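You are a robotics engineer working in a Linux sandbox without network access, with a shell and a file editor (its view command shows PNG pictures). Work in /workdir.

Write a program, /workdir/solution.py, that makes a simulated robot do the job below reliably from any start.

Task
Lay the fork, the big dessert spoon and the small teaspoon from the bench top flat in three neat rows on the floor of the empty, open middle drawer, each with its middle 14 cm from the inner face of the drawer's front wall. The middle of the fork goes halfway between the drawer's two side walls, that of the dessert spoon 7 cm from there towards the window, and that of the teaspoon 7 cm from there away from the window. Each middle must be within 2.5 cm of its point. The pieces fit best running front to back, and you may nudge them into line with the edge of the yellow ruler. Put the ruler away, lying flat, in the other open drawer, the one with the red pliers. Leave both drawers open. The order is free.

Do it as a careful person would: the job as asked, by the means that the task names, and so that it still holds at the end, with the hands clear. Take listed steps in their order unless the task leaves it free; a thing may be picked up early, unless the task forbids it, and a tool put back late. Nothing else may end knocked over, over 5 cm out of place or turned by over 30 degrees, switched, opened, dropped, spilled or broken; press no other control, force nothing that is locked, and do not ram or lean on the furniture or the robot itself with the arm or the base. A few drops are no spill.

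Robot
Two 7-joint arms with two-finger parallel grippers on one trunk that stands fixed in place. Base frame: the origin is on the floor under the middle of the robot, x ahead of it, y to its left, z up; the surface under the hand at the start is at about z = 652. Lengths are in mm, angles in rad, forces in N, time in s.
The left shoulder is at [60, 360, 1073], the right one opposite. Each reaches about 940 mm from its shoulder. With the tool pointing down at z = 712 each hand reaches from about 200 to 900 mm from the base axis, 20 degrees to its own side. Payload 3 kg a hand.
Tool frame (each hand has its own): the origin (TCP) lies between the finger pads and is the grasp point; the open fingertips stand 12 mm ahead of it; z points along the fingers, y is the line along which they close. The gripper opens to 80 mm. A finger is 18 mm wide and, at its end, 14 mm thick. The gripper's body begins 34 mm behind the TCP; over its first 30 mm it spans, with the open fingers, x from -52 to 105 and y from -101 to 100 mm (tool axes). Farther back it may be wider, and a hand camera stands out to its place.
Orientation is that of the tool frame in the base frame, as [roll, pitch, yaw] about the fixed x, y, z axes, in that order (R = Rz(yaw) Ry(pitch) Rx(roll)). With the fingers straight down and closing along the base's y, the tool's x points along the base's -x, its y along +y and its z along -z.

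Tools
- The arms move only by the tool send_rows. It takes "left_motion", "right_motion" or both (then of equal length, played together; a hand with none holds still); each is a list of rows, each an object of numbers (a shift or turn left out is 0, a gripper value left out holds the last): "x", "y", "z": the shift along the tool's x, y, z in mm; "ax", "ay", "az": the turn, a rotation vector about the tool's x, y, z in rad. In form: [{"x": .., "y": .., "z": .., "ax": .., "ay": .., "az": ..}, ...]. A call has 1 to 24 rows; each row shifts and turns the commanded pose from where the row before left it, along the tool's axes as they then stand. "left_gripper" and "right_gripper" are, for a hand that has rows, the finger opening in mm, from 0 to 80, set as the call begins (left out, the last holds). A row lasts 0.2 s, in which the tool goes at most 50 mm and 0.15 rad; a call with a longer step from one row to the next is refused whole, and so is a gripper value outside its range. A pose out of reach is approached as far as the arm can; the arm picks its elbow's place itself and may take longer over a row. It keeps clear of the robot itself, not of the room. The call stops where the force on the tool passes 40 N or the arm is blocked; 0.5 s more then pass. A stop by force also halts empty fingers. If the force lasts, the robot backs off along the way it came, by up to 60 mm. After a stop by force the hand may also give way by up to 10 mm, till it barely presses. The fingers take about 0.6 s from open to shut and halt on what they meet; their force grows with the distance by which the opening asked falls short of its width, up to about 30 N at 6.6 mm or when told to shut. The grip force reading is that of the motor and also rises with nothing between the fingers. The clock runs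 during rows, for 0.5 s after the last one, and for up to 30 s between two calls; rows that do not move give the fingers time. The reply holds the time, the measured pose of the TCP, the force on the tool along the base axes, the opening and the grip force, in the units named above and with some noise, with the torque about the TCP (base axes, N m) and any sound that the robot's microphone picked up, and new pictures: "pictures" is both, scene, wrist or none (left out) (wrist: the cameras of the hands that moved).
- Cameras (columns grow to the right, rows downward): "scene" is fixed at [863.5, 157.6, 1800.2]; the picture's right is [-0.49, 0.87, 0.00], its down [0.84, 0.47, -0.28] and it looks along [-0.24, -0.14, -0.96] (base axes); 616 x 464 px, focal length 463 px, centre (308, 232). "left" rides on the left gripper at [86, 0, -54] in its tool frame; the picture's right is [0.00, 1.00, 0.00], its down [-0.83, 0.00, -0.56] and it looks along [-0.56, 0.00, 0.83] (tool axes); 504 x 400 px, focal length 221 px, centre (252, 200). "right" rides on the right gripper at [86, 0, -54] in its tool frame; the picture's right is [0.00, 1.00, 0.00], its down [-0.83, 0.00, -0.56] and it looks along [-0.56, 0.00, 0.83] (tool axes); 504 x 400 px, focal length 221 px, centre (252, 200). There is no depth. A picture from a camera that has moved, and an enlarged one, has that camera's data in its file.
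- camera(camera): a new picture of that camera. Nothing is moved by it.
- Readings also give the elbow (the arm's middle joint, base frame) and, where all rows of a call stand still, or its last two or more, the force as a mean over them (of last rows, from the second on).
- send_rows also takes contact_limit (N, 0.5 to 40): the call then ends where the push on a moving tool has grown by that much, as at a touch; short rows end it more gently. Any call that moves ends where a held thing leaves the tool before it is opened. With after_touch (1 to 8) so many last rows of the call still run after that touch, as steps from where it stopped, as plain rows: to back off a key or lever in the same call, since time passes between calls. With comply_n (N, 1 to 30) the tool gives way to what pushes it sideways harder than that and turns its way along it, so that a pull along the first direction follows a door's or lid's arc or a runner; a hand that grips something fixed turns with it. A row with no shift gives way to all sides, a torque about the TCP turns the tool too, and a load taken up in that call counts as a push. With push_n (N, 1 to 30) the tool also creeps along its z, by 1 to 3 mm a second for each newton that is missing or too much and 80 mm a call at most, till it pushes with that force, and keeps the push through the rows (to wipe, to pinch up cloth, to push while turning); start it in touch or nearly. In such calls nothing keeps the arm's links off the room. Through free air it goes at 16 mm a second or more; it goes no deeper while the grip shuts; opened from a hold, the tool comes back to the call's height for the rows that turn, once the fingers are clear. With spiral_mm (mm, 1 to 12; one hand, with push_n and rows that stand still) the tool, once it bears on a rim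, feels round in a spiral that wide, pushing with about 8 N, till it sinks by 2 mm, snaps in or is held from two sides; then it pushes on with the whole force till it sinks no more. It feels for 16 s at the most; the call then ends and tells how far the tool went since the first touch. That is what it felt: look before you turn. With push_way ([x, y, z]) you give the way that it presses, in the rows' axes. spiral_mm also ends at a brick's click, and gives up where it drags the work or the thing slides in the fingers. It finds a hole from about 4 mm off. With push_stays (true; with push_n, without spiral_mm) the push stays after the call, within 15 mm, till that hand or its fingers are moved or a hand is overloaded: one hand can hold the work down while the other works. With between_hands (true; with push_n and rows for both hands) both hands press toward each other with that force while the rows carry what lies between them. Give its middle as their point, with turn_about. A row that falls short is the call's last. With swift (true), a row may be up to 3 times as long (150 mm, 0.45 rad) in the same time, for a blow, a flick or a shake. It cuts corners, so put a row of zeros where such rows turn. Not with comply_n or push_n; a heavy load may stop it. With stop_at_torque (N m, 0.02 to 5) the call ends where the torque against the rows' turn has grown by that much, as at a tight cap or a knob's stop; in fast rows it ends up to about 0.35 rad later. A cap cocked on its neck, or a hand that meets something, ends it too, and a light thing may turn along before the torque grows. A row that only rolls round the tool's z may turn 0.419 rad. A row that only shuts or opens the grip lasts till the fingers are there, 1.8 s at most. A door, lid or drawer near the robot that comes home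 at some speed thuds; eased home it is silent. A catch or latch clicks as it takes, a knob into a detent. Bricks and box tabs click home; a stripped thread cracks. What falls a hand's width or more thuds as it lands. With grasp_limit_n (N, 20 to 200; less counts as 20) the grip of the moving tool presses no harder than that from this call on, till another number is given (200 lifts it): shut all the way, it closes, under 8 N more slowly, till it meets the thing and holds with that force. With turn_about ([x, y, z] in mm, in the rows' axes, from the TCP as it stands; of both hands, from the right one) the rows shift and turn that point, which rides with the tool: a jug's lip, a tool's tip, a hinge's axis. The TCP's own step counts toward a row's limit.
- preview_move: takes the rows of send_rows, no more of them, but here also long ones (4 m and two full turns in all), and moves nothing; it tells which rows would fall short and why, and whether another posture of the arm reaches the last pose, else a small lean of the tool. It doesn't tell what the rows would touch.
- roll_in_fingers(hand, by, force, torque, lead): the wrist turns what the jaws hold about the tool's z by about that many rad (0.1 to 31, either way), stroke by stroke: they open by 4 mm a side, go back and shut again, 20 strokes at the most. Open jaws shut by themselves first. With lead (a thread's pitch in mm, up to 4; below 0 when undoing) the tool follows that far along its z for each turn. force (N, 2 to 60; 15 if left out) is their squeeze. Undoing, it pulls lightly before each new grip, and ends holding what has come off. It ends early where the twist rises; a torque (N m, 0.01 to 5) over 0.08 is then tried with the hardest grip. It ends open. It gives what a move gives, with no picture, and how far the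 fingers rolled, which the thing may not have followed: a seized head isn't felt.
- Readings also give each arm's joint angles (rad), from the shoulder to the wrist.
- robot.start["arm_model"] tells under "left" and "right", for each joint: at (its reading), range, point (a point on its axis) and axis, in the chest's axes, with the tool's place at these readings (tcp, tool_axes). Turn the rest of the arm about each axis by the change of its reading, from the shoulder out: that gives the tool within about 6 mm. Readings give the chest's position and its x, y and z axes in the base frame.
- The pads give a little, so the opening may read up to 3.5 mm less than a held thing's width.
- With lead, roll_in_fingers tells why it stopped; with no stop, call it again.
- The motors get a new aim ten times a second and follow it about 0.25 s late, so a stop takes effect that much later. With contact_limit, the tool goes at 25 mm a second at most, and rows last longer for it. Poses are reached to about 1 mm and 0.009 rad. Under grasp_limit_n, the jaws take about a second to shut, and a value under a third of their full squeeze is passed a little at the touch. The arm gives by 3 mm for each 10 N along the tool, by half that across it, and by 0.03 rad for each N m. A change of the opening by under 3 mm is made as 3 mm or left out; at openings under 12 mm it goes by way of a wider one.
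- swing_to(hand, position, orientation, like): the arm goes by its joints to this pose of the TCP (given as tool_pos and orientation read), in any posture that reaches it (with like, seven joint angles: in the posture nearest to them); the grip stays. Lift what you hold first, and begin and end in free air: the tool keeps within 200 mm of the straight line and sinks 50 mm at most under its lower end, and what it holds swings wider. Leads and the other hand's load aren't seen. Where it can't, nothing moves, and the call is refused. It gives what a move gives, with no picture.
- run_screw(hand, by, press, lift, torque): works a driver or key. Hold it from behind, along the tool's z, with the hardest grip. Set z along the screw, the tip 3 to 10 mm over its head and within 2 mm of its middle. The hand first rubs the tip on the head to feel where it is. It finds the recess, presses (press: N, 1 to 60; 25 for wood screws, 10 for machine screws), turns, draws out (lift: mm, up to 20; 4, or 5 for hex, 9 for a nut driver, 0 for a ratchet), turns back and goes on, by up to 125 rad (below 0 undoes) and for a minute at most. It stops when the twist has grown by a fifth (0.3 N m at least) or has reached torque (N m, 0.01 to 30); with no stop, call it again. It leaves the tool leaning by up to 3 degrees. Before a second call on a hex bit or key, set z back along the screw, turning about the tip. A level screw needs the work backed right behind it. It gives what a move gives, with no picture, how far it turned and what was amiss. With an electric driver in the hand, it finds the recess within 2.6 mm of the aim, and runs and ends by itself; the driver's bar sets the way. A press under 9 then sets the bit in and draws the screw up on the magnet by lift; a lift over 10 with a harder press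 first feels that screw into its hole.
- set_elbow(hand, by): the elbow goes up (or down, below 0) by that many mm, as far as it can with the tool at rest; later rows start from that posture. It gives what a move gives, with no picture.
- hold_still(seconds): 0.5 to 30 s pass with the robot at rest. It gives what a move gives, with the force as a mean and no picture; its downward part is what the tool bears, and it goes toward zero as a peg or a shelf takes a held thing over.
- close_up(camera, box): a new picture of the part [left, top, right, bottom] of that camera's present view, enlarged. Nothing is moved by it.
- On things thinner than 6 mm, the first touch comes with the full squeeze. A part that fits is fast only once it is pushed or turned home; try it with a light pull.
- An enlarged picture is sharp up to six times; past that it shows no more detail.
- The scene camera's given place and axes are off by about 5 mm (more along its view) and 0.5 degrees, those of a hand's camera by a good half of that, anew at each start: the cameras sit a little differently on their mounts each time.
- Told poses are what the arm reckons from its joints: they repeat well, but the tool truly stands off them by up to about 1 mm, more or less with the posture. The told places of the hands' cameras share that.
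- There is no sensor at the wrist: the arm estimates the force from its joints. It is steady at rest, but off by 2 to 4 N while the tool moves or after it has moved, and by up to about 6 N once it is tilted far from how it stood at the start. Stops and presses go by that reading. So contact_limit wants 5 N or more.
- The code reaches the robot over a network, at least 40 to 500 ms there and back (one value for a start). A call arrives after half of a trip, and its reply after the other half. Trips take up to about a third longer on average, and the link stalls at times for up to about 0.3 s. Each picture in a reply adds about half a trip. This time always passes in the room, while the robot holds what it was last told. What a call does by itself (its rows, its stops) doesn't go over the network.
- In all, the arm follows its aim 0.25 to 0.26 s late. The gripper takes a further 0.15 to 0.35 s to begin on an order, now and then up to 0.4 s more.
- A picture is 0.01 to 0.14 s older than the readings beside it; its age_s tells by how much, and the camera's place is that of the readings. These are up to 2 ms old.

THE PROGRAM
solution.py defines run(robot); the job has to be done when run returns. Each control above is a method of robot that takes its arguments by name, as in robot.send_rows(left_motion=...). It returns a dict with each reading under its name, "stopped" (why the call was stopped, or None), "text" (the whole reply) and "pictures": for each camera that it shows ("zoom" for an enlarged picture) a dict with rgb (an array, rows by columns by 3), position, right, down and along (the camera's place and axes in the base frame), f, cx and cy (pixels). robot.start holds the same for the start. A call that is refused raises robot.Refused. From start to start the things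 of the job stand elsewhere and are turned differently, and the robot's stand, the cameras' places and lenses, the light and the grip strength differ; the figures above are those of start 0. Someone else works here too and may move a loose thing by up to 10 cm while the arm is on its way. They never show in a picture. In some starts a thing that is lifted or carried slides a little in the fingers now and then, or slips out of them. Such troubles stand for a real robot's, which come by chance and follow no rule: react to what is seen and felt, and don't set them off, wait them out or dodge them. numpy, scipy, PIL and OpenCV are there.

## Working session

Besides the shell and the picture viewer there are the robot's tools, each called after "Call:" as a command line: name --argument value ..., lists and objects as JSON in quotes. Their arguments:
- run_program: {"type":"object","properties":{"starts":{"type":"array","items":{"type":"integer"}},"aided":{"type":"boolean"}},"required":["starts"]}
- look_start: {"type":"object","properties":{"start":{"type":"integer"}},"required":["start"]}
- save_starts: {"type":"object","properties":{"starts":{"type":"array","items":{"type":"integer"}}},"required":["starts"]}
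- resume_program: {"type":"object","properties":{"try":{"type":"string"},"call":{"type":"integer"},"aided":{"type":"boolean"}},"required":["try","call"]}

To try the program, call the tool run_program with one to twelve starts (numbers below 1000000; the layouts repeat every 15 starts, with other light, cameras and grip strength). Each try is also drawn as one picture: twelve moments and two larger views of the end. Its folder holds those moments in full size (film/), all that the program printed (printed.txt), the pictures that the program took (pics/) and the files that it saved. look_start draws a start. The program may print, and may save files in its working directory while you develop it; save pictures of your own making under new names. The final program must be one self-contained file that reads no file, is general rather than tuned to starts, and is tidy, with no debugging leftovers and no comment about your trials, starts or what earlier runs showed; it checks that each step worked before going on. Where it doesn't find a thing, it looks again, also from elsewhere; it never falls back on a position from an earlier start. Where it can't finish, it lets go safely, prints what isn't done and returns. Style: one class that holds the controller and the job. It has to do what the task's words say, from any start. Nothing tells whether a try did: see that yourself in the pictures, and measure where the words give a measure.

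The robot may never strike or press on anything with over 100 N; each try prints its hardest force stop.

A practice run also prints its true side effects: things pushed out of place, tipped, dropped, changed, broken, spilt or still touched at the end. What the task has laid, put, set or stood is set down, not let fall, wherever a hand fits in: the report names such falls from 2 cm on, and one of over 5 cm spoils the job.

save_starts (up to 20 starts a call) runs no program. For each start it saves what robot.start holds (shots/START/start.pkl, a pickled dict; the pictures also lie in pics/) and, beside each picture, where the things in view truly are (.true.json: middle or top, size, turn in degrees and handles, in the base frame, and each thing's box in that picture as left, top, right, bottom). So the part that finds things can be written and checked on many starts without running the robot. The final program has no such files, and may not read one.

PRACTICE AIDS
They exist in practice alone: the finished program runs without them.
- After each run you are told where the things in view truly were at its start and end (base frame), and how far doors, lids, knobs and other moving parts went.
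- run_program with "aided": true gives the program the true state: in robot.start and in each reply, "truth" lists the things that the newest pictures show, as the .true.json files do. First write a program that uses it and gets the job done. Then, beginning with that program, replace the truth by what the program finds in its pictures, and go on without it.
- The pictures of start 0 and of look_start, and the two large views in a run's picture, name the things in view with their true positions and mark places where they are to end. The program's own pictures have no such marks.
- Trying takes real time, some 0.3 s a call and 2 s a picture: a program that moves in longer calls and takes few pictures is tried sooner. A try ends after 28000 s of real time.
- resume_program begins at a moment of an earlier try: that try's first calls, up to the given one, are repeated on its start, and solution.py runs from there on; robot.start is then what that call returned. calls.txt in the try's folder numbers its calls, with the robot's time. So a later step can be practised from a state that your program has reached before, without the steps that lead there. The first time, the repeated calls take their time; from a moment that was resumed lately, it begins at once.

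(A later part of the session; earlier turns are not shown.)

```bash
cd /workdir && wc -l dev/vis.py dev/ctl.py dev/aid2.py && cat dev/vis.py
```

```text
  338 dev/vis.py
  536 dev/ctl.py
   66 dev/aid2.py
  940 total
import itertools
from types import SimpleNamespace

import cv2
import numpy as np
from scipy.ndimage import median_filter
from scipy.spatial.transform import Rotation

# ---------------------------------------------------------------- shapes (mm)

# A thing's rim from its handle end to its head, as it lies: (along, half width, height).
FORK_RIM = np.array([(-96.5, 1.5, 2), (-93.5, 4.2, 2), (-88, 5.4, 1), (-55, 4.8, 2), (-20, 3.4, 5.5), (12, 2.1, 8.5),
                     (20, 4.3, 7), (30, 8.6, 5), (38, 11.6, 3), (50, 12.3, 1), (62, 11.6, 2), (79, 11.4, 9),
                     (96.5, 10.8, 20)])
SPOON_RIM = np.array([(-93.5, 1.5, 1.5), (-91, 4.4, 2), (-86, 5.7, 1), (-60, 5.4, 1.5), (-20, 3.7, 8), (20, 2.4, 13.5),
                      (32, 3.1, 14), (37, 8.2, 13.5), (45, 14.8, 12), (55, 19, 10), (65, 19.5, 9.5), (75, 17.3, 9.5),
                      (85, 12.4, 9.5), (92, 5.4, 8), (94.5, 1.2, 8)])
RULER_RIM = np.array([(-156, 0, 3), (-156, 17, 3), (156, 17, 3), (156, 0, 3)], float)
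RIMS = {"fork": FORK_RIM, "dessert spoon": SPOON_RIM, "teaspoon": 0.742 * SPOON_RIM, "ruler": RULER_RIM}
CUTLERY = ("fork", "dessert spoon", "teaspoon")
CUES = {"fork": "steel", "dessert spoon": "steel", "teaspoon": "steel", "ruler": "yellow"}

# A drawer's own frame: origin on its floor, at the middle of the front wall's inner face, x to the back.
HALF_INSIDE, WALL, WALL_HEIGHT = 190, 12, 73
PANEL_FRONT, PANEL_BACK, PANEL_HALF, PANEL_HEIGHT = -31, -11, 208, 103
BENCH_HEIGHT, BENCH_THICKNESS, FLOOR_UNDER_BENCH = 800, 43, 148

# A hand's camera in the tool frame: its place, and its picture's right, down and line of sight.
CAMERA_PLACE = np.array([86, 0, -54])
CAMERA_AXES = np.array([[0, 1, 0], [-0.826, 0, -0.563], [-0.563, 0, 0.826]])

# One finger in the tool frame, y counted outward from its gripping face: the pad's edge, the whole silhouette.
PAD_EDGES = [[(9, 0, 11.3), (9, 9, 11.3), (9, 9, -3.7), (-9, 8.6, -3.5), (-9, 0, -3.5), (-9, 0, 2.5)],
             [(9, 9, 11.3), (9, 13.8, 11.3), (9, 13.8, -3.8)]]
FINGER = np.array([(9, -4, 13.5), (9, 16, 13.5), (9, 17, -2), (10, 28, -19), (11, 28, -34), (-10, 9, -29),
                   (-10, 12, -18), (-9, -2, -6), (-9, -2, 15)])


def polyline(corners, pitch):
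    """Points about `pitch` apart along a chain of corners, and the direction at each."""
    points, ways = [], []
    for a, b in zip(corners[:-1], corners[1:]):
        a, b = np.array(a, float), np.array(b, float)
        length = np.linalg.norm(b - a)
        n = max(1, round(length / pitch))
        points += [a + (b - a) * (k + 0.5) / n for k in range(n)]
        ways += [(b - a) / length] * n
    return np.array(points), np.array(ways)


def edge_model(chains, pitch):
    points, ways = (np.vstack(part) for part in zip(*(polyline(chain, pitch) for chain in chains)))
    return SimpleNamespace(points=points, ways=ways, probes=None)


def thing_model(rim):
    """A thing's outline, with probes (point, way, gap) inside and outside its two ends and its four stretches."""
    model = edge_model([rim, rim[::-1] * [1, -1, 1]], 5)
    length = rim[-1, 0]
    inside = [(*(point * [1, share, 1]), *way, -1.0 * (abs(share) > 0)) for share in (0, 0.8)
              for point, way in zip(model.points, model.ways) if share or point[1] > 0]
    beside = [(*point, *way, gap) for gap in (4, 7.5) for point, way in zip(model.points, model.ways)]
    beyond = [(end[0], side, end[2], 0, -np.sign(end[0]), 0, gap)
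              for end in rim[[0, -1]] for gap in (2.5, 5, 10) for side in (-3, 0, 3)]
    model.probes = np.array(inside + beside + beyond)
    kind = np.repeat([0, 1, 2], [len(inside), len(beside), len(beyond)])
    along = model.probes[:, 0]
    stretches = [np.clip(along / length * 2 + 2, 0, 3).astype(int) == k for k in range(4)]
    ends = [end * along > length - 10 for end in (-1, 1)]
    model.inner = np.float32([part & (kind == 0) for part in stretches + ends]).T
    model.outer = np.float32([part & (kind == 1) for part in stretches] + [part & (kind == 2) for part in ends]).T
    return model


def drawer_model():
    across = [[(x, -half, z), (x, half, z)] for x, half, z in
              [(PANEL_FRONT, PANEL_HALF, PANEL_HEIGHT), (PANEL_BACK, PANEL_HALF, PANEL_HEIGHT),
               (PANEL_BACK, HALF_INSIDE, WALL_HEIGHT), (0, HALF_INSIDE, 0)]]
    side = [[(0, HALF_INSIDE + WALL, WALL_HEIGHT), (230, HALF_INSIDE + WALL, WALL_HEIGHT)],
            [(0, HALF_INSIDE + WALL, WALL_HEIGHT), (230, HALF_INSIDE + WALL, WALL_HEIGHT)],
            [(230, HALF_INSIDE, 0), (0, HALF_INSIDE, 0), (0, HALF_INSIDE, WALL_HEIGHT)],
            [(PANEL_FRONT, PANEL_HALF, PANEL_HEIGHT), (PANEL_BACK, PANEL_HALF, PANEL_HEIGHT),
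             (PANEL_BACK, PANEL_HALF, WALL_HEIGHT)]]
    return edge_model(across + side + [np.array(chain) * [1, -1, 1] for chain in side], 20)


MODELS = {name: thing_model(rim) for name, rim in RIMS.items()}
DRAWER_MODEL = drawer_model()
BENCH_MODEL = edge_model([[(0, -250, z), (0, 250, z)] for z in (0, -BENCH_THICKNESS)], 12)

# ---------------------------------------------------------------- geometry


def wrap(angle, centre=0.0):
    return (angle - centre + np.pi) % (2 * np.pi) - np.pi + centre


def turned(points, yaw):
    """Points (..., 3) turned about the vertical; yaw may be an array that broadcasts against them."""
    c, s = np.cos(yaw), np.sin(yaw)
    x, y, z = np.moveaxis(np.asarray(points, float), -1, 0)
    return np.stack(np.broadcast_arrays(c * x - s * y, s * x + c * y, z), -1)


def to_base(pose, points):
    """Points given in the frame pose = (x, y, z, yaw), in the base frame."""
    return turned(points, pose[3]) + pose[:3]


def to_local(pose, points):
    return turned(np.asarray(points, float) - pose[:3], -pose[3])


def grid(*axes):
    return np.array(list(itertools.product(*axes)), float)

# ---------------------------------------------------------------- vision


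def edge_field(channels, knee):
    """Edge direction as a doubled-angle vector, of length near 1 where the gradient is well over the knee."""
    gy, gx = np.gradient(cv2.GaussianBlur(channels, (0, 0), 0.6).reshape(*channels.shape[:2], -1), axis=(0, 1))
    xx, xy, yy = (gx * gx).mean(2), (gx * gy).mean(2), (gy * gy).mean(2)
    return np.dstack([xx - yy, 2 * xy]) / (xx + yy + knee ** 2)[..., None]


def steel_map(logs, clear):
    """Near 1 where the picture is greyer than its surroundings or has fine glints and lines."""
    warmth = cv2.GaussianBlur(logs[..., 0] - logs[..., 2], (0, 0), 0.8)
    ground = np.where(clear > 0, warmth, np.median(warmth[clear > 0]))
    ground = median_filter(cv2.resize(ground, None, fx=0.2, fy=0.2, interpolation=cv2.INTER_AREA), 21)
    greyer = cv2.resize(ground, warmth.shape[::-1]) - warmth
    light, disc = cv2.GaussianBlur(logs.mean(2), (0, 0), 0.6), cv2.getStructuringElement(cv2.MORPH_ELLIPSE, (7, 7))
    glints = cv2.morphologyEx(light, cv2.MORPH_CLOSE, disc) - cv2.morphologyEx(light, cv2.MORPH_OPEN, disc)
    return np.maximum((greyer - 0.04) / 0.12, (glints - 0.1) / 0.2).clip(0, 1)


def make_view(picture, tcp, axes, opening, camera_shift):
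    """A hand camera's picture with its edge fields, colour maps and the mask of what the hand leaves in sight."""
    view = SimpleNamespace(
        origin=picture["position"] + axes @ camera_shift, f=picture["f"],
        axes=np.array([picture["right"], picture["down"], picture["along"]]),
        centre=np.array([picture["cx"], picture["cy"]]) - 0.5, tcp=tcp, tool_axes=axes, opening=opening,
        clear=np.ones(picture["rgb"].shape[:2], np.float32))
    for side in (1, -1):
        finger = (FINGER + [0, opening / 2, 0]) * [1, side, 1]
        cv2.fillPoly(view.clear, [project(view, tcp + finger @ axes.T).round().astype(np.int32)], 0)
    view.clear[int(project(view, tcp + axes @ [20, 0, -33.2])[1]):] = 0
    logs = np.log(picture["rgb"].astype(np.float32) + 12)
    red, green, blue = np.moveaxis(cv2.GaussianBlur(logs, (0, 0), 0.8), 2, 0)
    yellow = (green - blue) - 1.3 * np.abs(red - green)
    view.red = (red - green) - 1.3 * np.abs(green - blue) > 0.45
    view.cues = {"wood": np.dstack([edge_field(logs, 0.03), np.zeros_like(yellow)]),
                 "steel": np.dstack([edge_field(logs, 0.06), steel_map(logs, view.clear)]),
                 "yellow": np.dstack([edge_field(yellow, 0.05), ((yellow - 0.12) / 0.2).clip(0, 1)])}
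    return view


def project(view, points):
    seen = (points - view.origin) @ view.axes.T
    return view.centre + view.f * seen[..., :2] / np.maximum(seen[..., 2:], 1.0)


def on_plane(view, pixels, height):
    """Where the rays through these pixels meet a level plane."""
    rays = np.column_stack([(pixels - view.centre) / view.f, np.ones(len(pixels))]) @ view.axes
    return view.origin + rays * (height - view.origin[2]) / np.minimum(rays[:, 2:], -0.05)


def layer(view, kind, blur=0.0, mask=None):
    """An edge field and a colour map, together with where they can be trusted."""
    mask = view.clear if mask is None else mask
    field = (np.dstack([view.cues[kind], np.ones_like(mask)]) * mask[..., None]).astype(np.float32)
    return view, cv2.GaussianBlur(field, (0, 0), blur) if blur else field


def sample(field, pixels):
    pixels = pixels.astype(np.float32)
    return cv2.remap(field, pixels[..., 0], pixels[..., 1], cv2.INTER_LINEAR)


def match_edges(layers, points, ways):
    """How well each of a batch of placed outlines lies on the pictures' edges, and its share in sight."""
    score = sight = 0.0
    for view, field in layers:
        at = project(view, points)
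        du, dv = np.moveaxis(project(view, points + ways) - at, -1, 0)
        found = sample(field, at)
        agree = (found[..., 0] * (dv * dv - du * du) - found[..., 1] * 2 * du * dv) / (du * du + dv * dv + 1e-9)
        score, sight = score + agree.mean(1) / len(layers), sight + found[..., 3].mean(1) / len(layers)
    return score / np.maximum(0.7 * sight + 0.3, 0.6), sight


def match_area(view, field, model, poses):
    """How well a thing at each of the poses stands out from its surroundings, in all of its parts."""
    points = turned(model.probes[:, :3], poses[:, 3:]) + poses[:, None, :3]
    outward = np.cross(view.origin - points, turned(model.probes[:, 3:6], poses[:, 3:]))
    points += outward * (model.probes[:, 6] / np.sqrt((outward ** 2).sum(-1)))[..., None]
    found = sample(field, project(view, points))
    inner, outer = ((found[..., 2] @ part + 0.1 * unseen * part.sum(0)) / (found[..., 3] @ part + 0.1 * part.sum(0))
                    for part, unseen in ((model.inner, 0.5), (model.outer, 0.15)))
    return 0.7 * (inner - outer).mean(1) + 0.3 * (inner - outer).min(1)


def match_poses(layers, model, poses):
    results = []
    for part in np.array_split(poses, 1 + len(poses) // 500):
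        yaw = part[:, 3:]
        score, sight = match_edges(layers, turned(model.points, yaw) + part[:, None, :3], turned(model.ways, yaw))
        if model.probes is not None:
            score = 0.4 * score + 0.8 * match_area(*layers[0], model, part)
        results.append((score, sight))
    return (np.concatenate(column) for column in zip(*results))


def refine(layers, model, poses, steps, scales):
    """Pattern search from each pose; steps = (along, across, up, yaw) in the model's own frame."""
    moves = grid(*[(0, -step, step) if step else (0,) for step in steps])
    for scale in scales:
        trials = np.repeat(poses[:, None], len(moves), 1)
        trials[..., :3] += turned(scale * moves[:, :3], poses[:, 3:])
        trials[..., 3] += scale * moves[:, 3]
        scores, _ = match_poses(layers, model, trials.reshape(-1, 4))
        poses = trials[np.arange(len(poses)), scores.reshape(len(poses), -1).argmax(1)]
    return poses


def best_apart(poses, scores, count, reach):
    """The best poses, none within `reach` mm and 0.2 rad of a better one."""
    poses, kept = poses[np.argsort(-scores)], []
    while len(poses) and len(kept) < count:
        kept.append(poses[0])
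        poses = poses[(np.linalg.norm(poses[:, :2] - poses[0, :2], axis=1) > reach)
                      | (np.abs(wrap(poses[:, 3] - poses[0, 3])) > 0.2)]
    return np.array(kept)


def fit_furniture(views, model, starts, steps):
    """The pose of a piece of furniture that fits the views best, from a grid of starts, and its score."""
    coarse, sharp = ([layer(view, "wood", blur) for view in views] for blur in (2.0, 0))
    scores, _ = match_poses(coarse, model, starts)
    poses = refine(coarse, model, best_apart(starts, scores, 12, 8), steps, (1, 1, 0.5))
    poses = refine(sharp, model, poses, steps, (0.5, 0.5, 0.25, 0.25, 0.12))
    scores, _ = match_poses(sharp, model, poses)
    return poses[scores.argmax()], scores.max()


def camera_offset(views):
    """Where a hand's camera truly sits, against its told place (tool axes), by where it sees the finger pads."""
    def score(shifts, blur):
        total = 0.0
        for view in views:
            pads = edge_model([(np.array(chain) + [0, view.opening / 2, 0]) * [1, side, 1]
                               for chain in PAD_EDGES for side in (1, -1)], 1.5)
            points = view.tcp + (pads.points - shifts[:, None]) @ view.tool_axes.T
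            total += match_edges([layer(view, "steel", blur, np.ones_like(view.clear))], points,
                                 pads.ways @ view.tool_axes.T)[0]
        return total / len(views)

    shifts = grid(*[np.arange(-7, 7.1, 1.0)] * 3)
    shifts = shifts[score(shifts, 1.0).argmax()] + grid(*[np.arange(-1, 1.1, 0.25)] * 3)
    scores = score(shifts, 0)
    return shifts[scores.argmax()], scores.max()


def rough_poses(view, field, model, height):
    """Poses on a level surface at which a thing's shape fits the colour map, seen from straight above."""
    pitch, half = 3.0, int(model.points[:, 0].max() / 3.0) + 6
    spots = grid(view.origin[0] + pitch * np.arange(-60, 150), view.origin[1] + pitch * np.arange(-140, 140), [height])
    plan = cv2.GaussianBlur(sample(field, project(view, spots.reshape(210, 280, 3) + [0, 0, 6]))[..., 2], (0, 0), 0.8)
    probes = model.probes[:, :3] + model.probes[:, 6:] * np.cross([0, 0, 1], model.probes[:, 3:6])
    weights = (model.inner / model.inner.sum(0) - model.outer / model.outer.sum(0)).mean(1)
    yaws, fits = np.linspace(-np.pi, np.pi, 72, endpoint=False), []
    for yaw in yaws:
        kernel = np.zeros((2 * half + 1, 2 * half + 1), np.float32)
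        np.add.at(kernel, tuple((turned(probes, yaw)[:, :2] / pitch).round().astype(int).T + half), weights)
        fits.append(cv2.filter2D(plan, -1, kernel, borderType=cv2.BORDER_CONSTANT).ravel())
    scores = np.max(fits, axis=0)
    return np.column_stack([spots, yaws[np.argmax(fits, axis=0)]])[scores > 0.15], scores[scores > 0.15]


def sightings(view, mask, name, height, allowed):
    """The likeliest poses of a thing on a level surface that the mask shows, as (score, sight, pose)."""
    model, (coarse, sharp) = MODELS[name], ([layer(view, CUES[name], blur, mask)] for blur in (1.8, 0))
    poses, scores = rough_poses(*sharp[0], model, height)
    poses = best_apart(poses[allowed(poses)], scores[allowed(poses)], 10, 25)
    if not len(poses):
        return []
    poses = refine(coarse, model, poses, (4, 1.5, 0, 0.02), (2, 1, 1, 1))
    poses = refine(sharp, model, poses, (4, 1.5, 0, 0.02), (1, 0.5, 0.5, 0.25, 0.25))
    return list(zip(*match_poses(sharp, model, poses), poses))


def track(view, mask, name, expected):
    """From close by: a thing's pose, mended sideways, its score, and how much better it fits if slid lengthwise."""
    model, (coarse, sharp) = MODELS[name], ([layer(view, CUES[name], blur, mask)] for blur in (1.8, 0))
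    steps = grid([0], np.arange(-8, 8.1, 1.0), [0], np.arange(-0.08, 0.081, 0.02))
    poses = np.column_stack([to_base(expected, steps[:, :3]), expected[3] + steps[:, 3]])
    poses = poses[[next(match_poses(coarse, model, poses)).argmax()]]
    pose = refine(sharp, model, poses, (0, 1, 0, 0.01), (1, 0.5, 0.5, 0.25))[0]
    slides = np.arange(-110, 111, 5.0)
    poses = np.column_stack([to_base(pose, np.outer(slides, [1, 0, 0])), np.full(len(slides), pose[3])])
    scores = next(match_poses(sharp, model, poses))
    score = scores[np.abs(slides) <= 5].max()
    return pose, score, scores[np.abs(slides) > 20].max() - score


def bench_mask(view, bench):
    """Which pixels show the near part of the bench top, or what overhangs it."""
    pixels = np.indices(view.clear.shape)[::-1].reshape(2, -1).T
    return view.clear * (to_local(bench, on_plane(view, pixels, bench[2]))[:, 0] < 480).reshape(view.clear.shape)


def floor_mask(view, bench, drawer):
    """Which pixels show a drawer's floor, past the bench's edge and the drawer's walls."""
    pixels = np.indices(view.clear.shape)[::-1].reshape(2, -1).T
    mask = to_local(bench, on_plane(view, pixels, bench[2]))[:, 0] < -3
    for height, front, half in ((0, -8, HALF_INSIDE + 8), (WALL_HEIGHT, -8, HALF_INSIDE + 8),
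                                (PANEL_HEIGHT, PANEL_BACK, np.inf)):
        x, y, _ = to_local(drawer, on_plane(view, pixels, drawer[2] + height)).T
        mask &= (x > front) & (np.abs(y) < half)
    return view.clear * mask.reshape(view.clear.shape)


def coincide(a, b, within):
    """Whether two poses lie on one line, with their middles no further apart than this."""
    along, across, up = np.abs(to_local(a, b[:3]))
    return along < within and across < 10 and up < 30 and abs(np.sin(a[3] - b[3])) < 0.15


def best_assignment(options):
    """One of each thing's (gain, pose or None), with the greatest gain in all and no two on the same spot."""
    def total(choice):
        poses = [pose for _, pose in choice if pose is not None]
        clash = any(coincide(a, b, 110) for a, b in itertools.combinations(poses, 2))
        return -1.0 if clash else sum(gain for gain, _ in choice)

    return [pose for _, pose in max(itertools.product(*options), key=total)]
```

```bash
cd /workdir && cat dev/ctl.py
```

```text
# ---------------------------------------------------------------- the hand

# A hand pose is (x, y, z, yaw, lean) of the TCP; a thing's pose is (x, y, z of its surface, yaw).
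TIP = 12.3                                     # the TCP stands this high when the fingertips touch a surface
SHOULDERS = {"left": np.array([60, 360, 1073]), "right": np.array([60, -360, 1073])}
WRIST_BACK, WRIST_SIDE, WRIST_REACH = 207, 88, 690
YAW_CENTRE, YAW_SPAN = {"left": -0.85, "right": 0.85}, 2.55
HAND_BODY = np.vstack([grid((-33, 33), (-101, -65, 65, 101), (-34, -100)), grid((-9, 9), (-14, 14), (-12,)),
                       grid((-52, 33, 57, 81, 105), (-30, 30), (-34, -100)), grid((-50, 50), (-50, 50), (-250,))])
UNDER_FINGERS = grid((-12, 12), (-55, 55), (TIP + 20,))


def tool_axes(yaw, lean):
    """Fingers down, hand turned by yaw (0: camera on the robot's side), fingers leant away from the camera."""
    angles = np.stack(np.broadcast_arrays(yaw, -np.asarray(lean)), -1)
    return Rotation.from_euler("ZY", angles).as_matrix() * [-1, 1, -1]


def in_reach(hand, poses):
    """Which hand poses the arm reaches with a bent elbow and room in its last joint."""
    fingers = tool_axes(poses[:, 3], poses[:, 4])[..., 2]
    arm = poses[:, :3] - WRIST_BACK * fingers - SHOULDERS[hand]
    along = (arm * fingers).sum(1)
    across = np.linalg.norm(arm - along[:, None] * fingers, axis=1) - WRIST_SIDE
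    return (np.hypot(along, across) < WRIST_REACH) & (np.abs(wrap(poses[:, 3] - YAW_CENTRE[hand])) < YAW_SPAN)


def hand_at(hand, place, along, turn, lean, ahead=0.0, aside=0.0):
    """The hand pose whose lowest fingertip edge is on the surface, at a point along a thing. Takes arrays too."""
    x, y, z, yaw = np.moveaxis(np.asarray(place, float), -1, 0)
    heading, ahead = wrap(yaw + turn, YAW_CENTRE[hand]), ahead - 5 * np.sin(lean)
    return np.stack(np.broadcast_arrays(
        x + along * np.cos(yaw) + ahead * np.cos(heading) - aside * np.sin(heading),
        y + along * np.sin(yaw) + ahead * np.sin(heading) + aside * np.cos(heading),
        z + TIP * np.cos(lean) + 9 * np.abs(np.sin(lean)), heading, lean), -1)


def raised(pose, by):
    return pose + np.array([0, 0, by, 0, 0])


def box_gap(poses, half_length, half_width, points):
    """For level boxes about the poses: the distance to the nearest of the points, below 0 for one inside."""
    if not len(points):
        return np.full(len(poses), np.inf)
    local = np.abs(turned(points - poses[:, None, :3], -poses[:, 3:4]))
    return np.maximum(local[..., 0] - np.reshape(half_length, (-1, 1)),
                      local[..., 1] - np.reshape(half_width, (-1, 1))).min(1)

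# ---------------------------------------------------------------- the job


HANDS = {"fork": "left", "dessert spoon": "left", "teaspoon": "left", "ruler": "right"}
# Each thing's place in its hand's drawer: from the front wall, from the middle towards the window (left), and yaw.
PLACES = {"fork": (140, 0, 0), "dessert spoon": (140, 70, 0), "teaspoon": (140, -70, 0), "ruler": (138, 0, np.pi / 2)}
# Where along a thing it is best pinched, and between which limits it may be.
GRIPS = {"fork": (-4, -84, 12), "dessert spoon": (0, -80, 22), "teaspoon": (0, -58, 14), "ruler": (0, -144, 144)}
SURVEY = [(520, 300, 1010, 0, -0.3), (600, 200, 990, 0, -0.6), (450, 220, 1060, 0, -0.2), (580, 360, 1060, 0, -0.5)]
CARRY, SLIDE = 32, 1.5                         # how high the fingertips go over a surface with a thing between them
DEEP = 10                                      # how much further the fingers reach round an overhanging ruler
ON_EDGE = 35                                   # how far the overhanging ruler's middle stays on the bench
CLOSE_ENOUGH, TOLERANCE = 12, 20


class Job:
    """Lays the cutlery in its drawer with the left hand and puts the ruler away with the right one."""

    def __init__(self, robot):
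        self.robot = robot
        self.readings = dict(robot.start)
        self.camera_shift = {}
        self.bench = None                      # origin on its front edge, x to the back
        self.drawers = {}
        self.height_doubt = 8.0
        self.pliers = np.zeros((0, 3))
        self.things = {}                       # the poses of the things whose place is known now
        self.last_place = {}
        self.set_down = set()                  # the things that were last let go resting in their drawer
        self.misses = dict.fromkeys(HANDS, 0)
        self.doubted = {}                      # where each thing was expected at its last close look
        self.taken_from = None                 # the hand pose in which the thing now held was taken

    # ------------------------------------------------------------ moving

    def frame(self, hand):
        return (np.array(self.readings[f"{hand}_tool_pos"], float),
                Rotation.from_euler("xyz", self.readings[f"{hand}_orientation"]).as_matrix())

    def pose(self, hand):
        tcp, axes = self.frame(hand)
        yaw = wrap(np.arctan2(-axes[0, 1], axes[1, 1]), YAW_CENTRE[hand])
        return np.array([*tcp, yaw, np.arctan2(turned(axes[:, 2], -yaw)[0], -axes[2, 2])])

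    def width(self, hand):
        return self.readings[f"{hand}_gripper_width"]

    def send(self, hand, rows, opening=None, **options):
        if opening is not None:
            options[f"{hand}_gripper"] = float(opening)
        reply = self.robot.send_rows(**{f"{hand}_motion": rows}, **options)
        self.readings.update(reply)
        return reply["stopped"]

    def move(self, hand, *targets, pace=45.0, **options):
        """Go straight from pose to pose, at most `pace` mm a row, easing in and out. Tells if the hand got there."""
        start, (tcp, axes) = self.pose(hand), self.frame(hand)
        rows = []
        for target in np.array(targets, float):
            target[3] = wrap(target[3], YAW_CENTRE[hand])
            way, roll = target - start, Rotation.from_matrix(tool_axes(*start[3:]).T @ axes).as_rotvec()
            turn = np.hypot(*way[3:]) + np.linalg.norm(roll)
            count = int(np.ceil(1.25 * max(np.linalg.norm(way[:3]) / pace, turn / 0.13, 0.1)))
            speed = np.minimum(1.0, 5 * np.minimum(np.arange(count) + 0.5, count - 0.5 - np.arange(count)) / count)
            for share in np.cumsum(speed) / speed.sum():
                stage = start + share * way
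                next_axes = tool_axes(*stage[3:]) @ Rotation.from_rotvec((1 - share) * roll).as_matrix()
                step = [*(axes.T @ (stage[:3] - tcp)), *Rotation.from_matrix(axes.T @ next_axes).as_rotvec()]
                rows.append(dict(zip(("x", "y", "z", "ax", "ay", "az"), map(float, step))))
                tcp, axes = stage[:3], next_axes
            start = target
        if any(self.send(hand, rows[first:first + 24], **options) for first in range(0, len(rows), 24)):
            return False
        miss = self.pose(hand) - start
        return np.linalg.norm(miss[:3]) < 6 and np.hypot(*miss[3:]) < 0.05

    def travel(self, hand, target, **options):
        """Take the hand to a pose, over the top of the furniture unless the straight way is clear."""
        here, target = self.pose(hand), np.array(target, float)
        target[3] = wrap(target[3], YAW_CENTRE[hand])
        if self.room(np.linspace(here, target, 20), UNDER_FINGERS).min() > 5:
            return self.move(hand, target, **options)
        over = [raised(pose, max(0.0, self.bench[2] + 80 - pose[2])) for pose in (here, target)]
        tight = {"contact_limit": 10} if self.room(target[None]).min() < 12 else {}
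        return self.move(hand, over[0]) and self.move(hand, over[1], **options) and self.move(hand, target, **tight)

    def set_jaws(self, hand, opening):
        self.send(hand, [{}] * 3, opening)

    def touch_down(self, hand, target, beyond=9.0):
        """Sink gently to a pose, or a little beyond, until something is felt. Tells how far over it that was."""
        self.move(hand, raised(target, 9), pace=5, contact_limit=8)
        for _ in range(3):
            before = self.pose(hand)[2]
            self.move(hand, raised(target, -beyond), pace=2, contact_limit=6)
            height = self.pose(hand)[2]
            if height < target[2] + 1.5 or before - height < 1:
                break
        return height - target[2]

    # ------------------------------------------------------------ planning

    def on_bench(self, pose):
        return pose[2] > self.bench[2] - 30

    def bench_pose(self, x, y, yaw=0.0):
        return np.array([*to_base(self.bench, [x, y, 0]), self.bench[3] + yaw])

    def goal(self, name):
        drawer, (x, y, yaw) = self.drawers[HANDS[name]], PLACES[name]
        return np.array([*to_base(drawer, [x, y, 0]), drawer[3] + yaw])

    def handy_place(self, name):
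        """A place on the bench from which a thing is easy to take: for the ruler, one where it overhangs."""
        return self.bench_pose(ON_EDGE if name == "ruler" else 110, to_local(self.bench, self.goal(name)[:3])[1])

    def room(self, poses, load=()):
        """How far the hand, with further points in its tool frame, stays from the bench and the drawers."""
        shape = np.vstack([HAND_BODY, *load])
        points = poses[:, None, :3] + shape @ np.swapaxes(tool_axes(poses[:, 3], poses[:, 4]), 1, 2)
        inward, _, up = np.moveaxis(to_local(self.bench, points), -1, 0)
        in_drawers = []
        for drawer in self.drawers.values():
            x, y, z = np.moveaxis(to_local(drawer, points), -1, 0)
            in_drawers.append(np.minimum.reduce([np.maximum(z - WALL_HEIGHT, HALF_INSIDE - np.abs(y)),
                                                 np.maximum(z - PANEL_HEIGHT, x), z]))
        return np.minimum(np.maximum(-inward, up), np.max(in_drawers, axis=0)).min(1)

    def neighbours(self, name, height):
        """Outline points of the other things that lie on the surface at this height."""
        points = np.vstack([self.pliers] + [to_base(pose, MODELS[other].points)
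                                            for other, pose in self.things.items() if other != name])
        return points[np.abs(points[:, 2] - height) < 60]

    def plan_grasp(self, name):
        """The best way to pinch a thing where it lies, clear of its neighbours and of the furniture, or None."""
        hand, thing, ruler, (best, first, last) = HANDS[name], self.things[name], name == "ruler", GRIPS[name]
        gaps = np.array([(12, 12), (8, 8), (5, 5), (3, 3), (3, 9), (9, 3), (4, 22), (22, 4), (4, 40), (40, 4)])
        along, flip, skew, lean, which = grid(
            np.arange(first, last + 1, 4), (0, np.pi), (0,) if ruler else (0, -0.25, 0.25, -0.5, 0.5),
            (0, -0.17, 0.17, -0.3, 0.3, -0.45), range(len(gaps))).T
        left, right = gaps[which.astype(int)].T
        half = np.interp(along, *RIMS[name][1:-1, :2].T)
        opening = 2 * (half + 9 * np.abs(np.sin(skew))) / np.cos(skew) + left + right
        poses = hand_at(hand, thing, along, flip + skew, lean, aside=(left - right) / 2)
        facing, room = poses[:, 3] - self.bench[3], self.room(poses)
        inward = (to_local(self.bench, poses[:, :3])[:, 0] + 9 * np.abs(np.cos(facing))
                  + (opening / 2 + 14) * np.abs(np.sin(facing)))
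        on_bench = self.on_bench(thing)
        deep = (ruler and on_bench) & (inward < -7) & (np.abs(along) < 80) & (lean == 0) & (np.cos(facing) > 0)
        good = ((opening <= 80) & (room > 5) & ((not on_bench) | deep | (inward > 10))
                & in_reach(hand, poses) & in_reach(hand, raised(poses, 80)))
        cost = (np.abs(along - best) / (25 if ruler else 12) + 8 * np.abs(skew) + 12 * np.abs(lean)
                + 8 / np.minimum(left, right) + np.abs(left - right) / 12 + np.maximum(0, 14 - room) / 2
                + 1.0 * (np.cos(facing) < -0.05))
        # The ruler lies at the crowded end of the bench, so its hand keeps to the front.
        cost += np.maximum(0, inward - 120) / 12 - 30 * deep if ruler else 1.5 * (flip > 0)
        gap = np.zeros(len(cost))
        gap[good] = box_gap(poses[good], 9 + 15 * np.abs(lean[good]), opening[good] / 2 + 14,
                            self.neighbours(name, thing[2]))
        if gap.max() <= 1.5:
            return None
        k = np.where(gap > 1.5, cost + 12 / np.maximum(gap, 1.5), np.inf).argmin()
        return SimpleNamespace(place=thing.copy(), pose=poses[k], opening=opening[k], width=2 * half[k], deep=deep[k],
                               grip=(along[k], flip[k], lean[k]),
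                               lift=SLIDE if ruler and on_bench and not deep[k] else CARRY)

    def plan_set_down(self, name, grasp, goal):
        """The place nearest to the goal at which there is room for the held thing and the hand, or None."""
        hand, steps = HANDS[name], np.array([0, -3, 3, -6, 6, -10, 10, -15, 15, -22, 22, -32, 32, -45, 45, -65, 65])
        table = grid(steps[steps >= 0] if self.on_bench(goal) else steps, steps, (0,),
                     (0, np.pi, grasp.place[3] - goal[3]))
        places = np.column_stack([to_base(goal, table[:, :3]), goal[3] + table[:, 3]])
        poses, start = hand_at(hand, places, *grasp.grip), hand_at(hand, grasp.place, *grasp.grip)
        load = (to_base(grasp.place, MODELS[name].points[::3]) - start[:3]) @ tool_axes(*start[3:])
        ways = raised(np.linspace(start, poses, 8), CARRY)
        room = self.room(ways.reshape(-1, 5), load).reshape(8, -1)
        others, (length, half) = self.neighbours(name, goal[2]), RIMS[name][:, :2].max(0)
        good = ((room[-1] > 10) & (self.room(poses) > 8) & in_reach(hand, poses)
                & (box_gap(places, length, half, others) > 4) & (box_gap(poses, 9, grasp.width / 2 + 21, others) > 2)
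                & (self.on_bench(grasp.place) | (room.min(0) > np.minimum(room[0], 7) - 1)))
        cost = (np.hypot(table[:, 0], table[:, 1]) + 100 * np.abs(np.sin(table[:, 3]))
                + (np.abs(poses[:, 3] - start[3]) if name == "ruler" else 1 - np.cos(table[:, 3])))
        return places[np.where(good, cost, np.inf).argmin()] if good.any() else None

    def plan_drag(self, name):
        """The hand poses between which closed fingertips can drag a thing towards open ground, or None."""
        hand, thing, (best, first, last) = HANDS[name], self.things[name], GRIPS[name]
        way = ((self.handy_place(name) if self.on_bench(thing) else self.goal(name)) - thing)[:2]
        way = np.array([*way * min(1.0, 90 / (np.linalg.norm(way) + 1)), 0, 0, 0])
        along, turn, lean = grid(np.arange(first + 4, last, 8), np.arange(16) * np.pi / 8,
                                 (0, -0.15, 0.15, -0.3, 0.3, -0.45, -0.6, -0.75)).T
        poses = hand_at(hand, thing, along, turn, lean, ahead=9 * np.sign(lean) * np.cos(lean) - 7 * np.sin(lean))
        room = np.minimum(self.room(poses), self.room(poses + way))
        good = ((room > 6) & in_reach(hand, poses) & in_reach(hand, raised(poses, 80)) & in_reach(hand, poses + way)
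                & (box_gap(poses, 12, 14, self.neighbours(name, thing[2])) > 2))
< truncated 48 characters >np.abs(lean) + np.maximum(0, 14 - room) / 2
                + np.abs(wrap(poses[:, 3] - self.bench[3])) / 2)
        k = np.where(good, cost, np.inf).argmin()
        return (poses[k], poses[k] + way) if good.any() else None

    # ------------------------------------------------------------ looking

    def picture(self, hand, region=None):
        """A picture from the hand's camera, enlarged to the given points if there are any, and the hand's state."""
        tcp, axes = self.frame(hand)
        if region is None:
            return self.robot.camera(camera=hand)["pictures"][hand], tcp, axes, self.width(hand)
        lens = self.robot.start["pictures"][hand]
        whole = np.array(lens["rgb"].shape[1::-1])
        seen = ((region - tcp) @ axes - CAMERA_PLACE) @ CAMERA_AXES.T
        pixels = ([lens["cx"], lens["cy"]] + lens["f"] * seen[:, :2] / np.maximum(seen[:, 2:], 1)).clip(0, whole)
        size = whole * np.clip((np.ptp(pixels, axis=0) / whole).max(), 0.4, 1)
        corner = ((pixels.min(0) + pixels.max(0) - size) / 2).clip(0, whole - size)
        box = [int(round(value)) for value in (*corner, *(corner + size))]
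        return self.robot.close_up(camera=hand, box=box)["pictures"]["zoom"], tcp, axes, self.width(hand)

    def survey(self):
        """Find the bench's edge and both drawers, from more stations if the first ones leave a doubt."""
        shots = {hand: [] for hand in SHOULDERS}
        for stations in (SURVEY[:2], SURVEY[2:]):
            for station in stations:
                for hand, side in (("right", -1), ("left", 1)):
                    self.move(hand, np.multiply(station, [1, side, 1, 1, 1]), opening=80)
                    shots[hand].append(self.picture(hand))
            if self.fit_room(shots):
                return True
        return False

    def fit_room(self, shots):
        views = {}
        for hand, taken in shots.items():
            shift, score = camera_offset([make_view(*shot, np.zeros(3)) for shot in taken])
            self.camera_shift[hand] = shift * (score > 0.4)
            views[hand] = [make_view(*shot, self.camera_shift[hand]) for shot in taken]
        starts = grid(np.arange(480, 800, 4), [0], [BENCH_HEIGHT], np.arange(-0.3, 0.31, 0.01))
        self.bench, score = fit_furniture(views["left"] + views["right"], BENCH_MODEL, starts, (3, 0, 4, 0.005))
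        scores = [score]
        for hand, side in (("right", -1), ("left", 1)):
            starts = grid(np.arange(-400, -150, 5), side * np.arange(0, 461, 5), [-FLOOR_UNDER_BENCH])
            starts = np.column_stack([to_base(self.bench, starts), np.full(len(starts), self.bench[3])])
            self.drawers[hand], score = fit_furniture(views[hand], DRAWER_MODEL, starts, (3, 3, 0, 0))
            scores.append(score)
        return min(scores) > 0.42 and any([self.find_pliers(view) for view in views["right"]])

    def find_pliers(self, view):
        """Note where the pliers lie, by their red handles and the jaws that may stand out at either end."""
        drawer = self.drawers["right"]
        pixels = np.argwhere(view.red & (floor_mask(view, self.bench, drawer) > 0))[:, ::-1]
        if len(pixels) < 100:
            return False
        handles = on_plane(view, pixels[::len(pixels) // 50], drawer[2] + 10)
        lengthwise = np.linalg.svd(handles - handles.mean(0))[2][0]
        self.pliers = np.vstack([handles + reach * lengthwise for reach in (-65, 0, 65)])
        return True

    def surface(self, view, hand, on_bench):
        """The mask and the height of the bench top or of the hand's drawer's floor."""
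        if on_bench:
            return bench_mask(view, self.bench), self.bench[2]
        return floor_mask(view, self.bench, self.drawers[hand]), self.drawers[hand][2]

    def look(self, hand, on_bench, station):
        """Look down on the bench or into the hand's drawer, and bring the hand's things there up to date."""
        nearer = np.linspace(station, [*(SHOULDERS[hand][:2] + [450, 0]), *station[2:]], 40)
        self.travel(hand, nearer[in_reach(hand, nearer).argmax()], opening=80)
        region = None if on_bench else to_base(self.drawers[hand], grid((-10, 330), (-210, 210), (0,)))
        view = make_view(*self.picture(hand, region), self.camera_shift[hand])
        mask, height = self.surface(view, hand, on_bench)
        if hand == "right" and not on_bench:
            self.find_pliers(view)

        def allowed(poses):
            inward = to_local(self.bench, poses[:, :3])[:, 0]
            return (inward > -10) & (inward < 300) if on_bench else inward < 50

        names, options = [name for name in HANDS if HANDS[name] == hand], []
        for name in names:
            known, found = self.things.get(name), []
            elsewhere = known is not None and self.on_bench(known) != on_bench
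            for score, sight, pose in sightings(view, mask, name, height, allowed):
                enough = 0.75 if elsewhere else 0.45 if known is not None and coincide(known, pose, 15) else 0.56
                if sight > 0.7 and score > enough:
                    found.append((score - enough, pose))
            options.append([(0.0, None)] + sorted(found, key=lambda option: -option[0])[:5])
            if known is not None and not elsewhere:
                _, sight = match_poses([layer(view, CUES[name], 0, mask)], MODELS[name], known[None])
                if sight[0] > 0.7:
                    del self.things[name]
        for name, pose in zip(names, best_assignment(options)):
            if pose is not None:
                self.things[name] = self.last_place[name] = pose

    def stations(self, name):
        """From where to look for a thing, as (on the bench?, hand pose), the likeliest first."""
        drawer, last = self.drawers[HANDS[name]], self.last_place.get(name, self.handy_place(name))
        y = to_local(self.bench, last[:3])[1]
        over_bench = [(True, [*to_base(self.bench, [x, y + aside, z]), self.bench[3], lean]) for x, aside, z, lean in
                      [(80, 0, 240, -0.1), (130, 0, 290, -0.2), (100, 170, 240, -0.1), (100, -170, 240, -0.1)]]
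        over_drawer = [(False, [*to_base(drawer, spot), drawer[3], lean]) for *spot, lean in
                       [(190, 0, 270, -0.45), (150, 70, 250, -0.25), (150, -70, 250, -0.25)]]
        near, far = (over_bench, over_drawer) if self.on_bench(last) else (over_drawer, over_bench)
        first = near.pop(self.misses[name] // 2 % len(near))
        return [first, far[0]] + near + far[1:]

    def find(self, name):
        """Make sure that a thing's place is known, looking from one station after another."""
        for on_bench, station in self.stations(name):
            if name not in self.things:
                self.look(HANDS[name], on_bench, station)
        return name in self.things

    def still_there(self, name):
        """From just over a thing: check that it lies where it was seen, and mend its pose."""
        hand, expected = HANDS[name], self.things[name]
        view = make_view(*self.picture(hand), self.camera_shift[hand])
        pose, score, gain = track(view, self.surface(view, hand, self.on_bench(expected))[0], name, expected)
        self.things[name] = pose
        # Glare or a neighbour can spoil the close view, so after a miss that changed nothing less will do.
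        again = name in self.doubted and coincide(self.doubted[name], expected, 15)
        self.doubted[name] = expected
        return score > 0.25 if again else score > 0.42 and gain < 0.03

    # ------------------------------------------------------------ picking and laying

    def approach(self, name, grasp):
        """Bring the fingers just over a thing, opened for it. Gives the grasp as mended there, or None."""
        hand = HANDS[name]
        over = raised(grasp.pose, CARRY)
        if self.on_bench(grasp.place):
            arrived = self.move(hand, raised(over, 40), over, opening=80)
        else:
            arrived = self.travel(hand, over, opening=80)
        if not (arrived and self.still_there(name)):
            return None
        grasp = self.plan_grasp(name)
        if grasp is not None and self.travel(hand, raised(grasp.pose, CARRY), pace=10, opening=grasp.opening):
            return grasp
        return None

    def holds(self, hand, grasp):
        return self.width(hand) > max(1.5, grasp.width - 5.5)

    def pick(self, name, grasp):
        """Pinch a thing from just over it and lift it a little. Tells whether it came along."""
        hand = HANDS[name]
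        over = self.touch_down(hand, raised(grasp.pose, -DEEP), 0) if grasp.deep else self.touch_down(hand, grasp.pose)
        if over > self.height_doubt:
            return False
        self.set_jaws(hand, 0)
        self.set_down.discard(name)
        if not self.holds(hand, grasp) or self.width(hand) > grasp.width + 5:
            self.set_jaws(hand, grasp.opening)
            return False
        self.taken_from = self.pose(hand)
        if not grasp.deep and self.height_doubt > abs(over):
            for pose in (self.bench, grasp.place, *self.drawers.values(), *self.things.values()):
                pose[2] += over
            self.height_doubt = 3.0
        return self.move(hand, raised(self.taken_from, grasp.lift + DEEP * grasp.deep), pace=15) and self.holds(hand, grasp)

    def carry(self, name, grasp, place):
        """Take the held thing to just over a place, low, and turned while it is still over the bench."""
        hand, (x, y, _) = HANDS[name], to_local(self.bench, place[:3])
        if not self.on_bench(grasp.place):
            moves = [[place]]
        elif self.on_bench(place):
            y = to_local(self.bench, grasp.place[:3])[1]
            moves = [[self.bench_pose(x, y, grasp.place[3] - self.bench[3]), place]]
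        else:
            yaw = place[3] - self.bench[3]
            moves = [[self.bench_pose(60, y, yaw)], [self.bench_pose(x, y, yaw), place]]
        for stops in moves:
            arrived = self.move(hand, *raised(hand_at(hand, stops, *grasp.grip), grasp.lift), pace=35)
            if not (arrived and self.holds(hand, grasp)):
                return False
        return True

    def lay(self, name, grasp):
        """Lay the held thing in its drawer if this grasp is good for that, else on the bench for a better one."""
        hand = HANDS[name]
        place = self.plan_set_down(name, grasp, self.goal(name)) if grasp.lift == CARRY else None
        if place is None and self.on_bench(grasp.place):
            place = self.plan_set_down(name, grasp, self.handy_place(name))
        if place is None:
            return False
        arrived = self.carry(name, grasp, place)
        if to_local(self.bench, self.pose(hand)[:3])[0] < 0 or arrived:
            self.last_place[name] = place
        if not arrived:
            return False
        target = hand_at(hand, place, *grasp.grip)
        if grasp.lift == CARRY and self.touch_down(hand, target) > 15:
            return False
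        if not self.holds(hand, grasp):
            return False
        if not self.on_bench(place):
            self.set_down.add(name)
        self.let_go(hand)
        return True

    def let_go(self, hand):
        self.set_jaws(hand, self.width(hand) + 14)
        self.taken_from = None

    def put_back(self, hand):
        """Set down what the hand still holds where it came from or, failing that, on whatever is below."""
        origin, self.taken_from = self.taken_from, None
        if origin is None or self.width(hand) < 1.5:
            return
        if not self.travel(hand, raised(origin, CARRY + DEEP)):
            origin = raised(self.pose(hand), self.drawers[hand][2] - self.pose(hand)[2])
        self.touch_down(hand, origin, 2)
        self.let_go(hand)

    def drag(self, name):
        """Press the closed fingertips on a thing that can't be pinched where it lies, and draw it along."""
        hand, way = HANDS[name], self.plan_drag(name)
        if way is None or not self.travel(hand, raised(way[0], CARRY), opening=0):
            return False
        over = self.touch_down(hand, raised(way[0], 2))
        if over > 20:
            return False
        down = tool_axes(*way[0][3:]).T @ [0, 0, -1]
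        self.set_down.discard(name)
        return self.move(hand, raised(way[1], over + 2), pace=8, push_n=5, push_way=down.tolist())

    def handle(self, name):
        """Bring a thing one step nearer to its place. It has to be looked for anew afterwards."""
        hand, grasp = HANDS[name], self.plan_grasp(name)
        try:
            if grasp is None:
                worked = self.drag(name)
            else:
                grasp = self.approach(name, grasp)
                worked = grasp is not None and self.pick(name, grasp) and self.lay(name, grasp)
        except self.robot.Refused:
            worked = False
        self.misses[name] += not worked
        del self.things[name]
        self.put_back(hand)
        self.move(hand, raised(self.pose(hand), 60))

    def is_done(self, name, within):
        if name not in self.things or name not in self.set_down or self.on_bench(self.things[name]):
            return False
        miss = self.things[name] - self.goal(name)
        return name == "ruler" or (np.hypot(*miss[:2]) < within and abs(np.sin(miss[3])) < within / 120)

    def put_away(self, names):
        """Handle these things, those astray in the drawer first, until each is seen to lie in its place."""
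        tries = dict.fromkeys(names, 0)
        while True:
            names = [name for name in names if self.find(name)]
            waiting = [name for name in names if name in self.things and tries[name] < 8
                       and not self.is_done(name, CLOSE_ENOUGH)]
            if not waiting:
                return
            name = min(waiting, key=lambda name: (self.plan_grasp(name) is None, tries[name] // 4,
                                                  self.on_bench(self.things[name])))
            tries[name] += 1
            self.handle(name)

    def park(self, hand):
        drawer = self.drawers[hand]
        self.travel(hand, [*to_base(drawer, [130, 80 if hand == "left" else -40, 350]), drawer[3], 0], opening=80)

    def run(self):
        try:
            if not self.survey():
                print("Nothing is done: the two open drawers, one of them with the pliers, were not found.")
                return
            self.park("right")
            self.put_away(CUTLERY)
            self.park("left")
            self.put_away(["ruler"])
            self.park("right")
        except self.robot.Refused as refusal:
            print("Stopped, as the robot refused a call:", refusal)
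        for name in HANDS:
            if not self.is_done(name, TOLERANCE):
                print(f"Not done: the {name}", "is not set down in its place." if name in self.things else "was not found.")


def run(robot):
    Job(robot).run()
```

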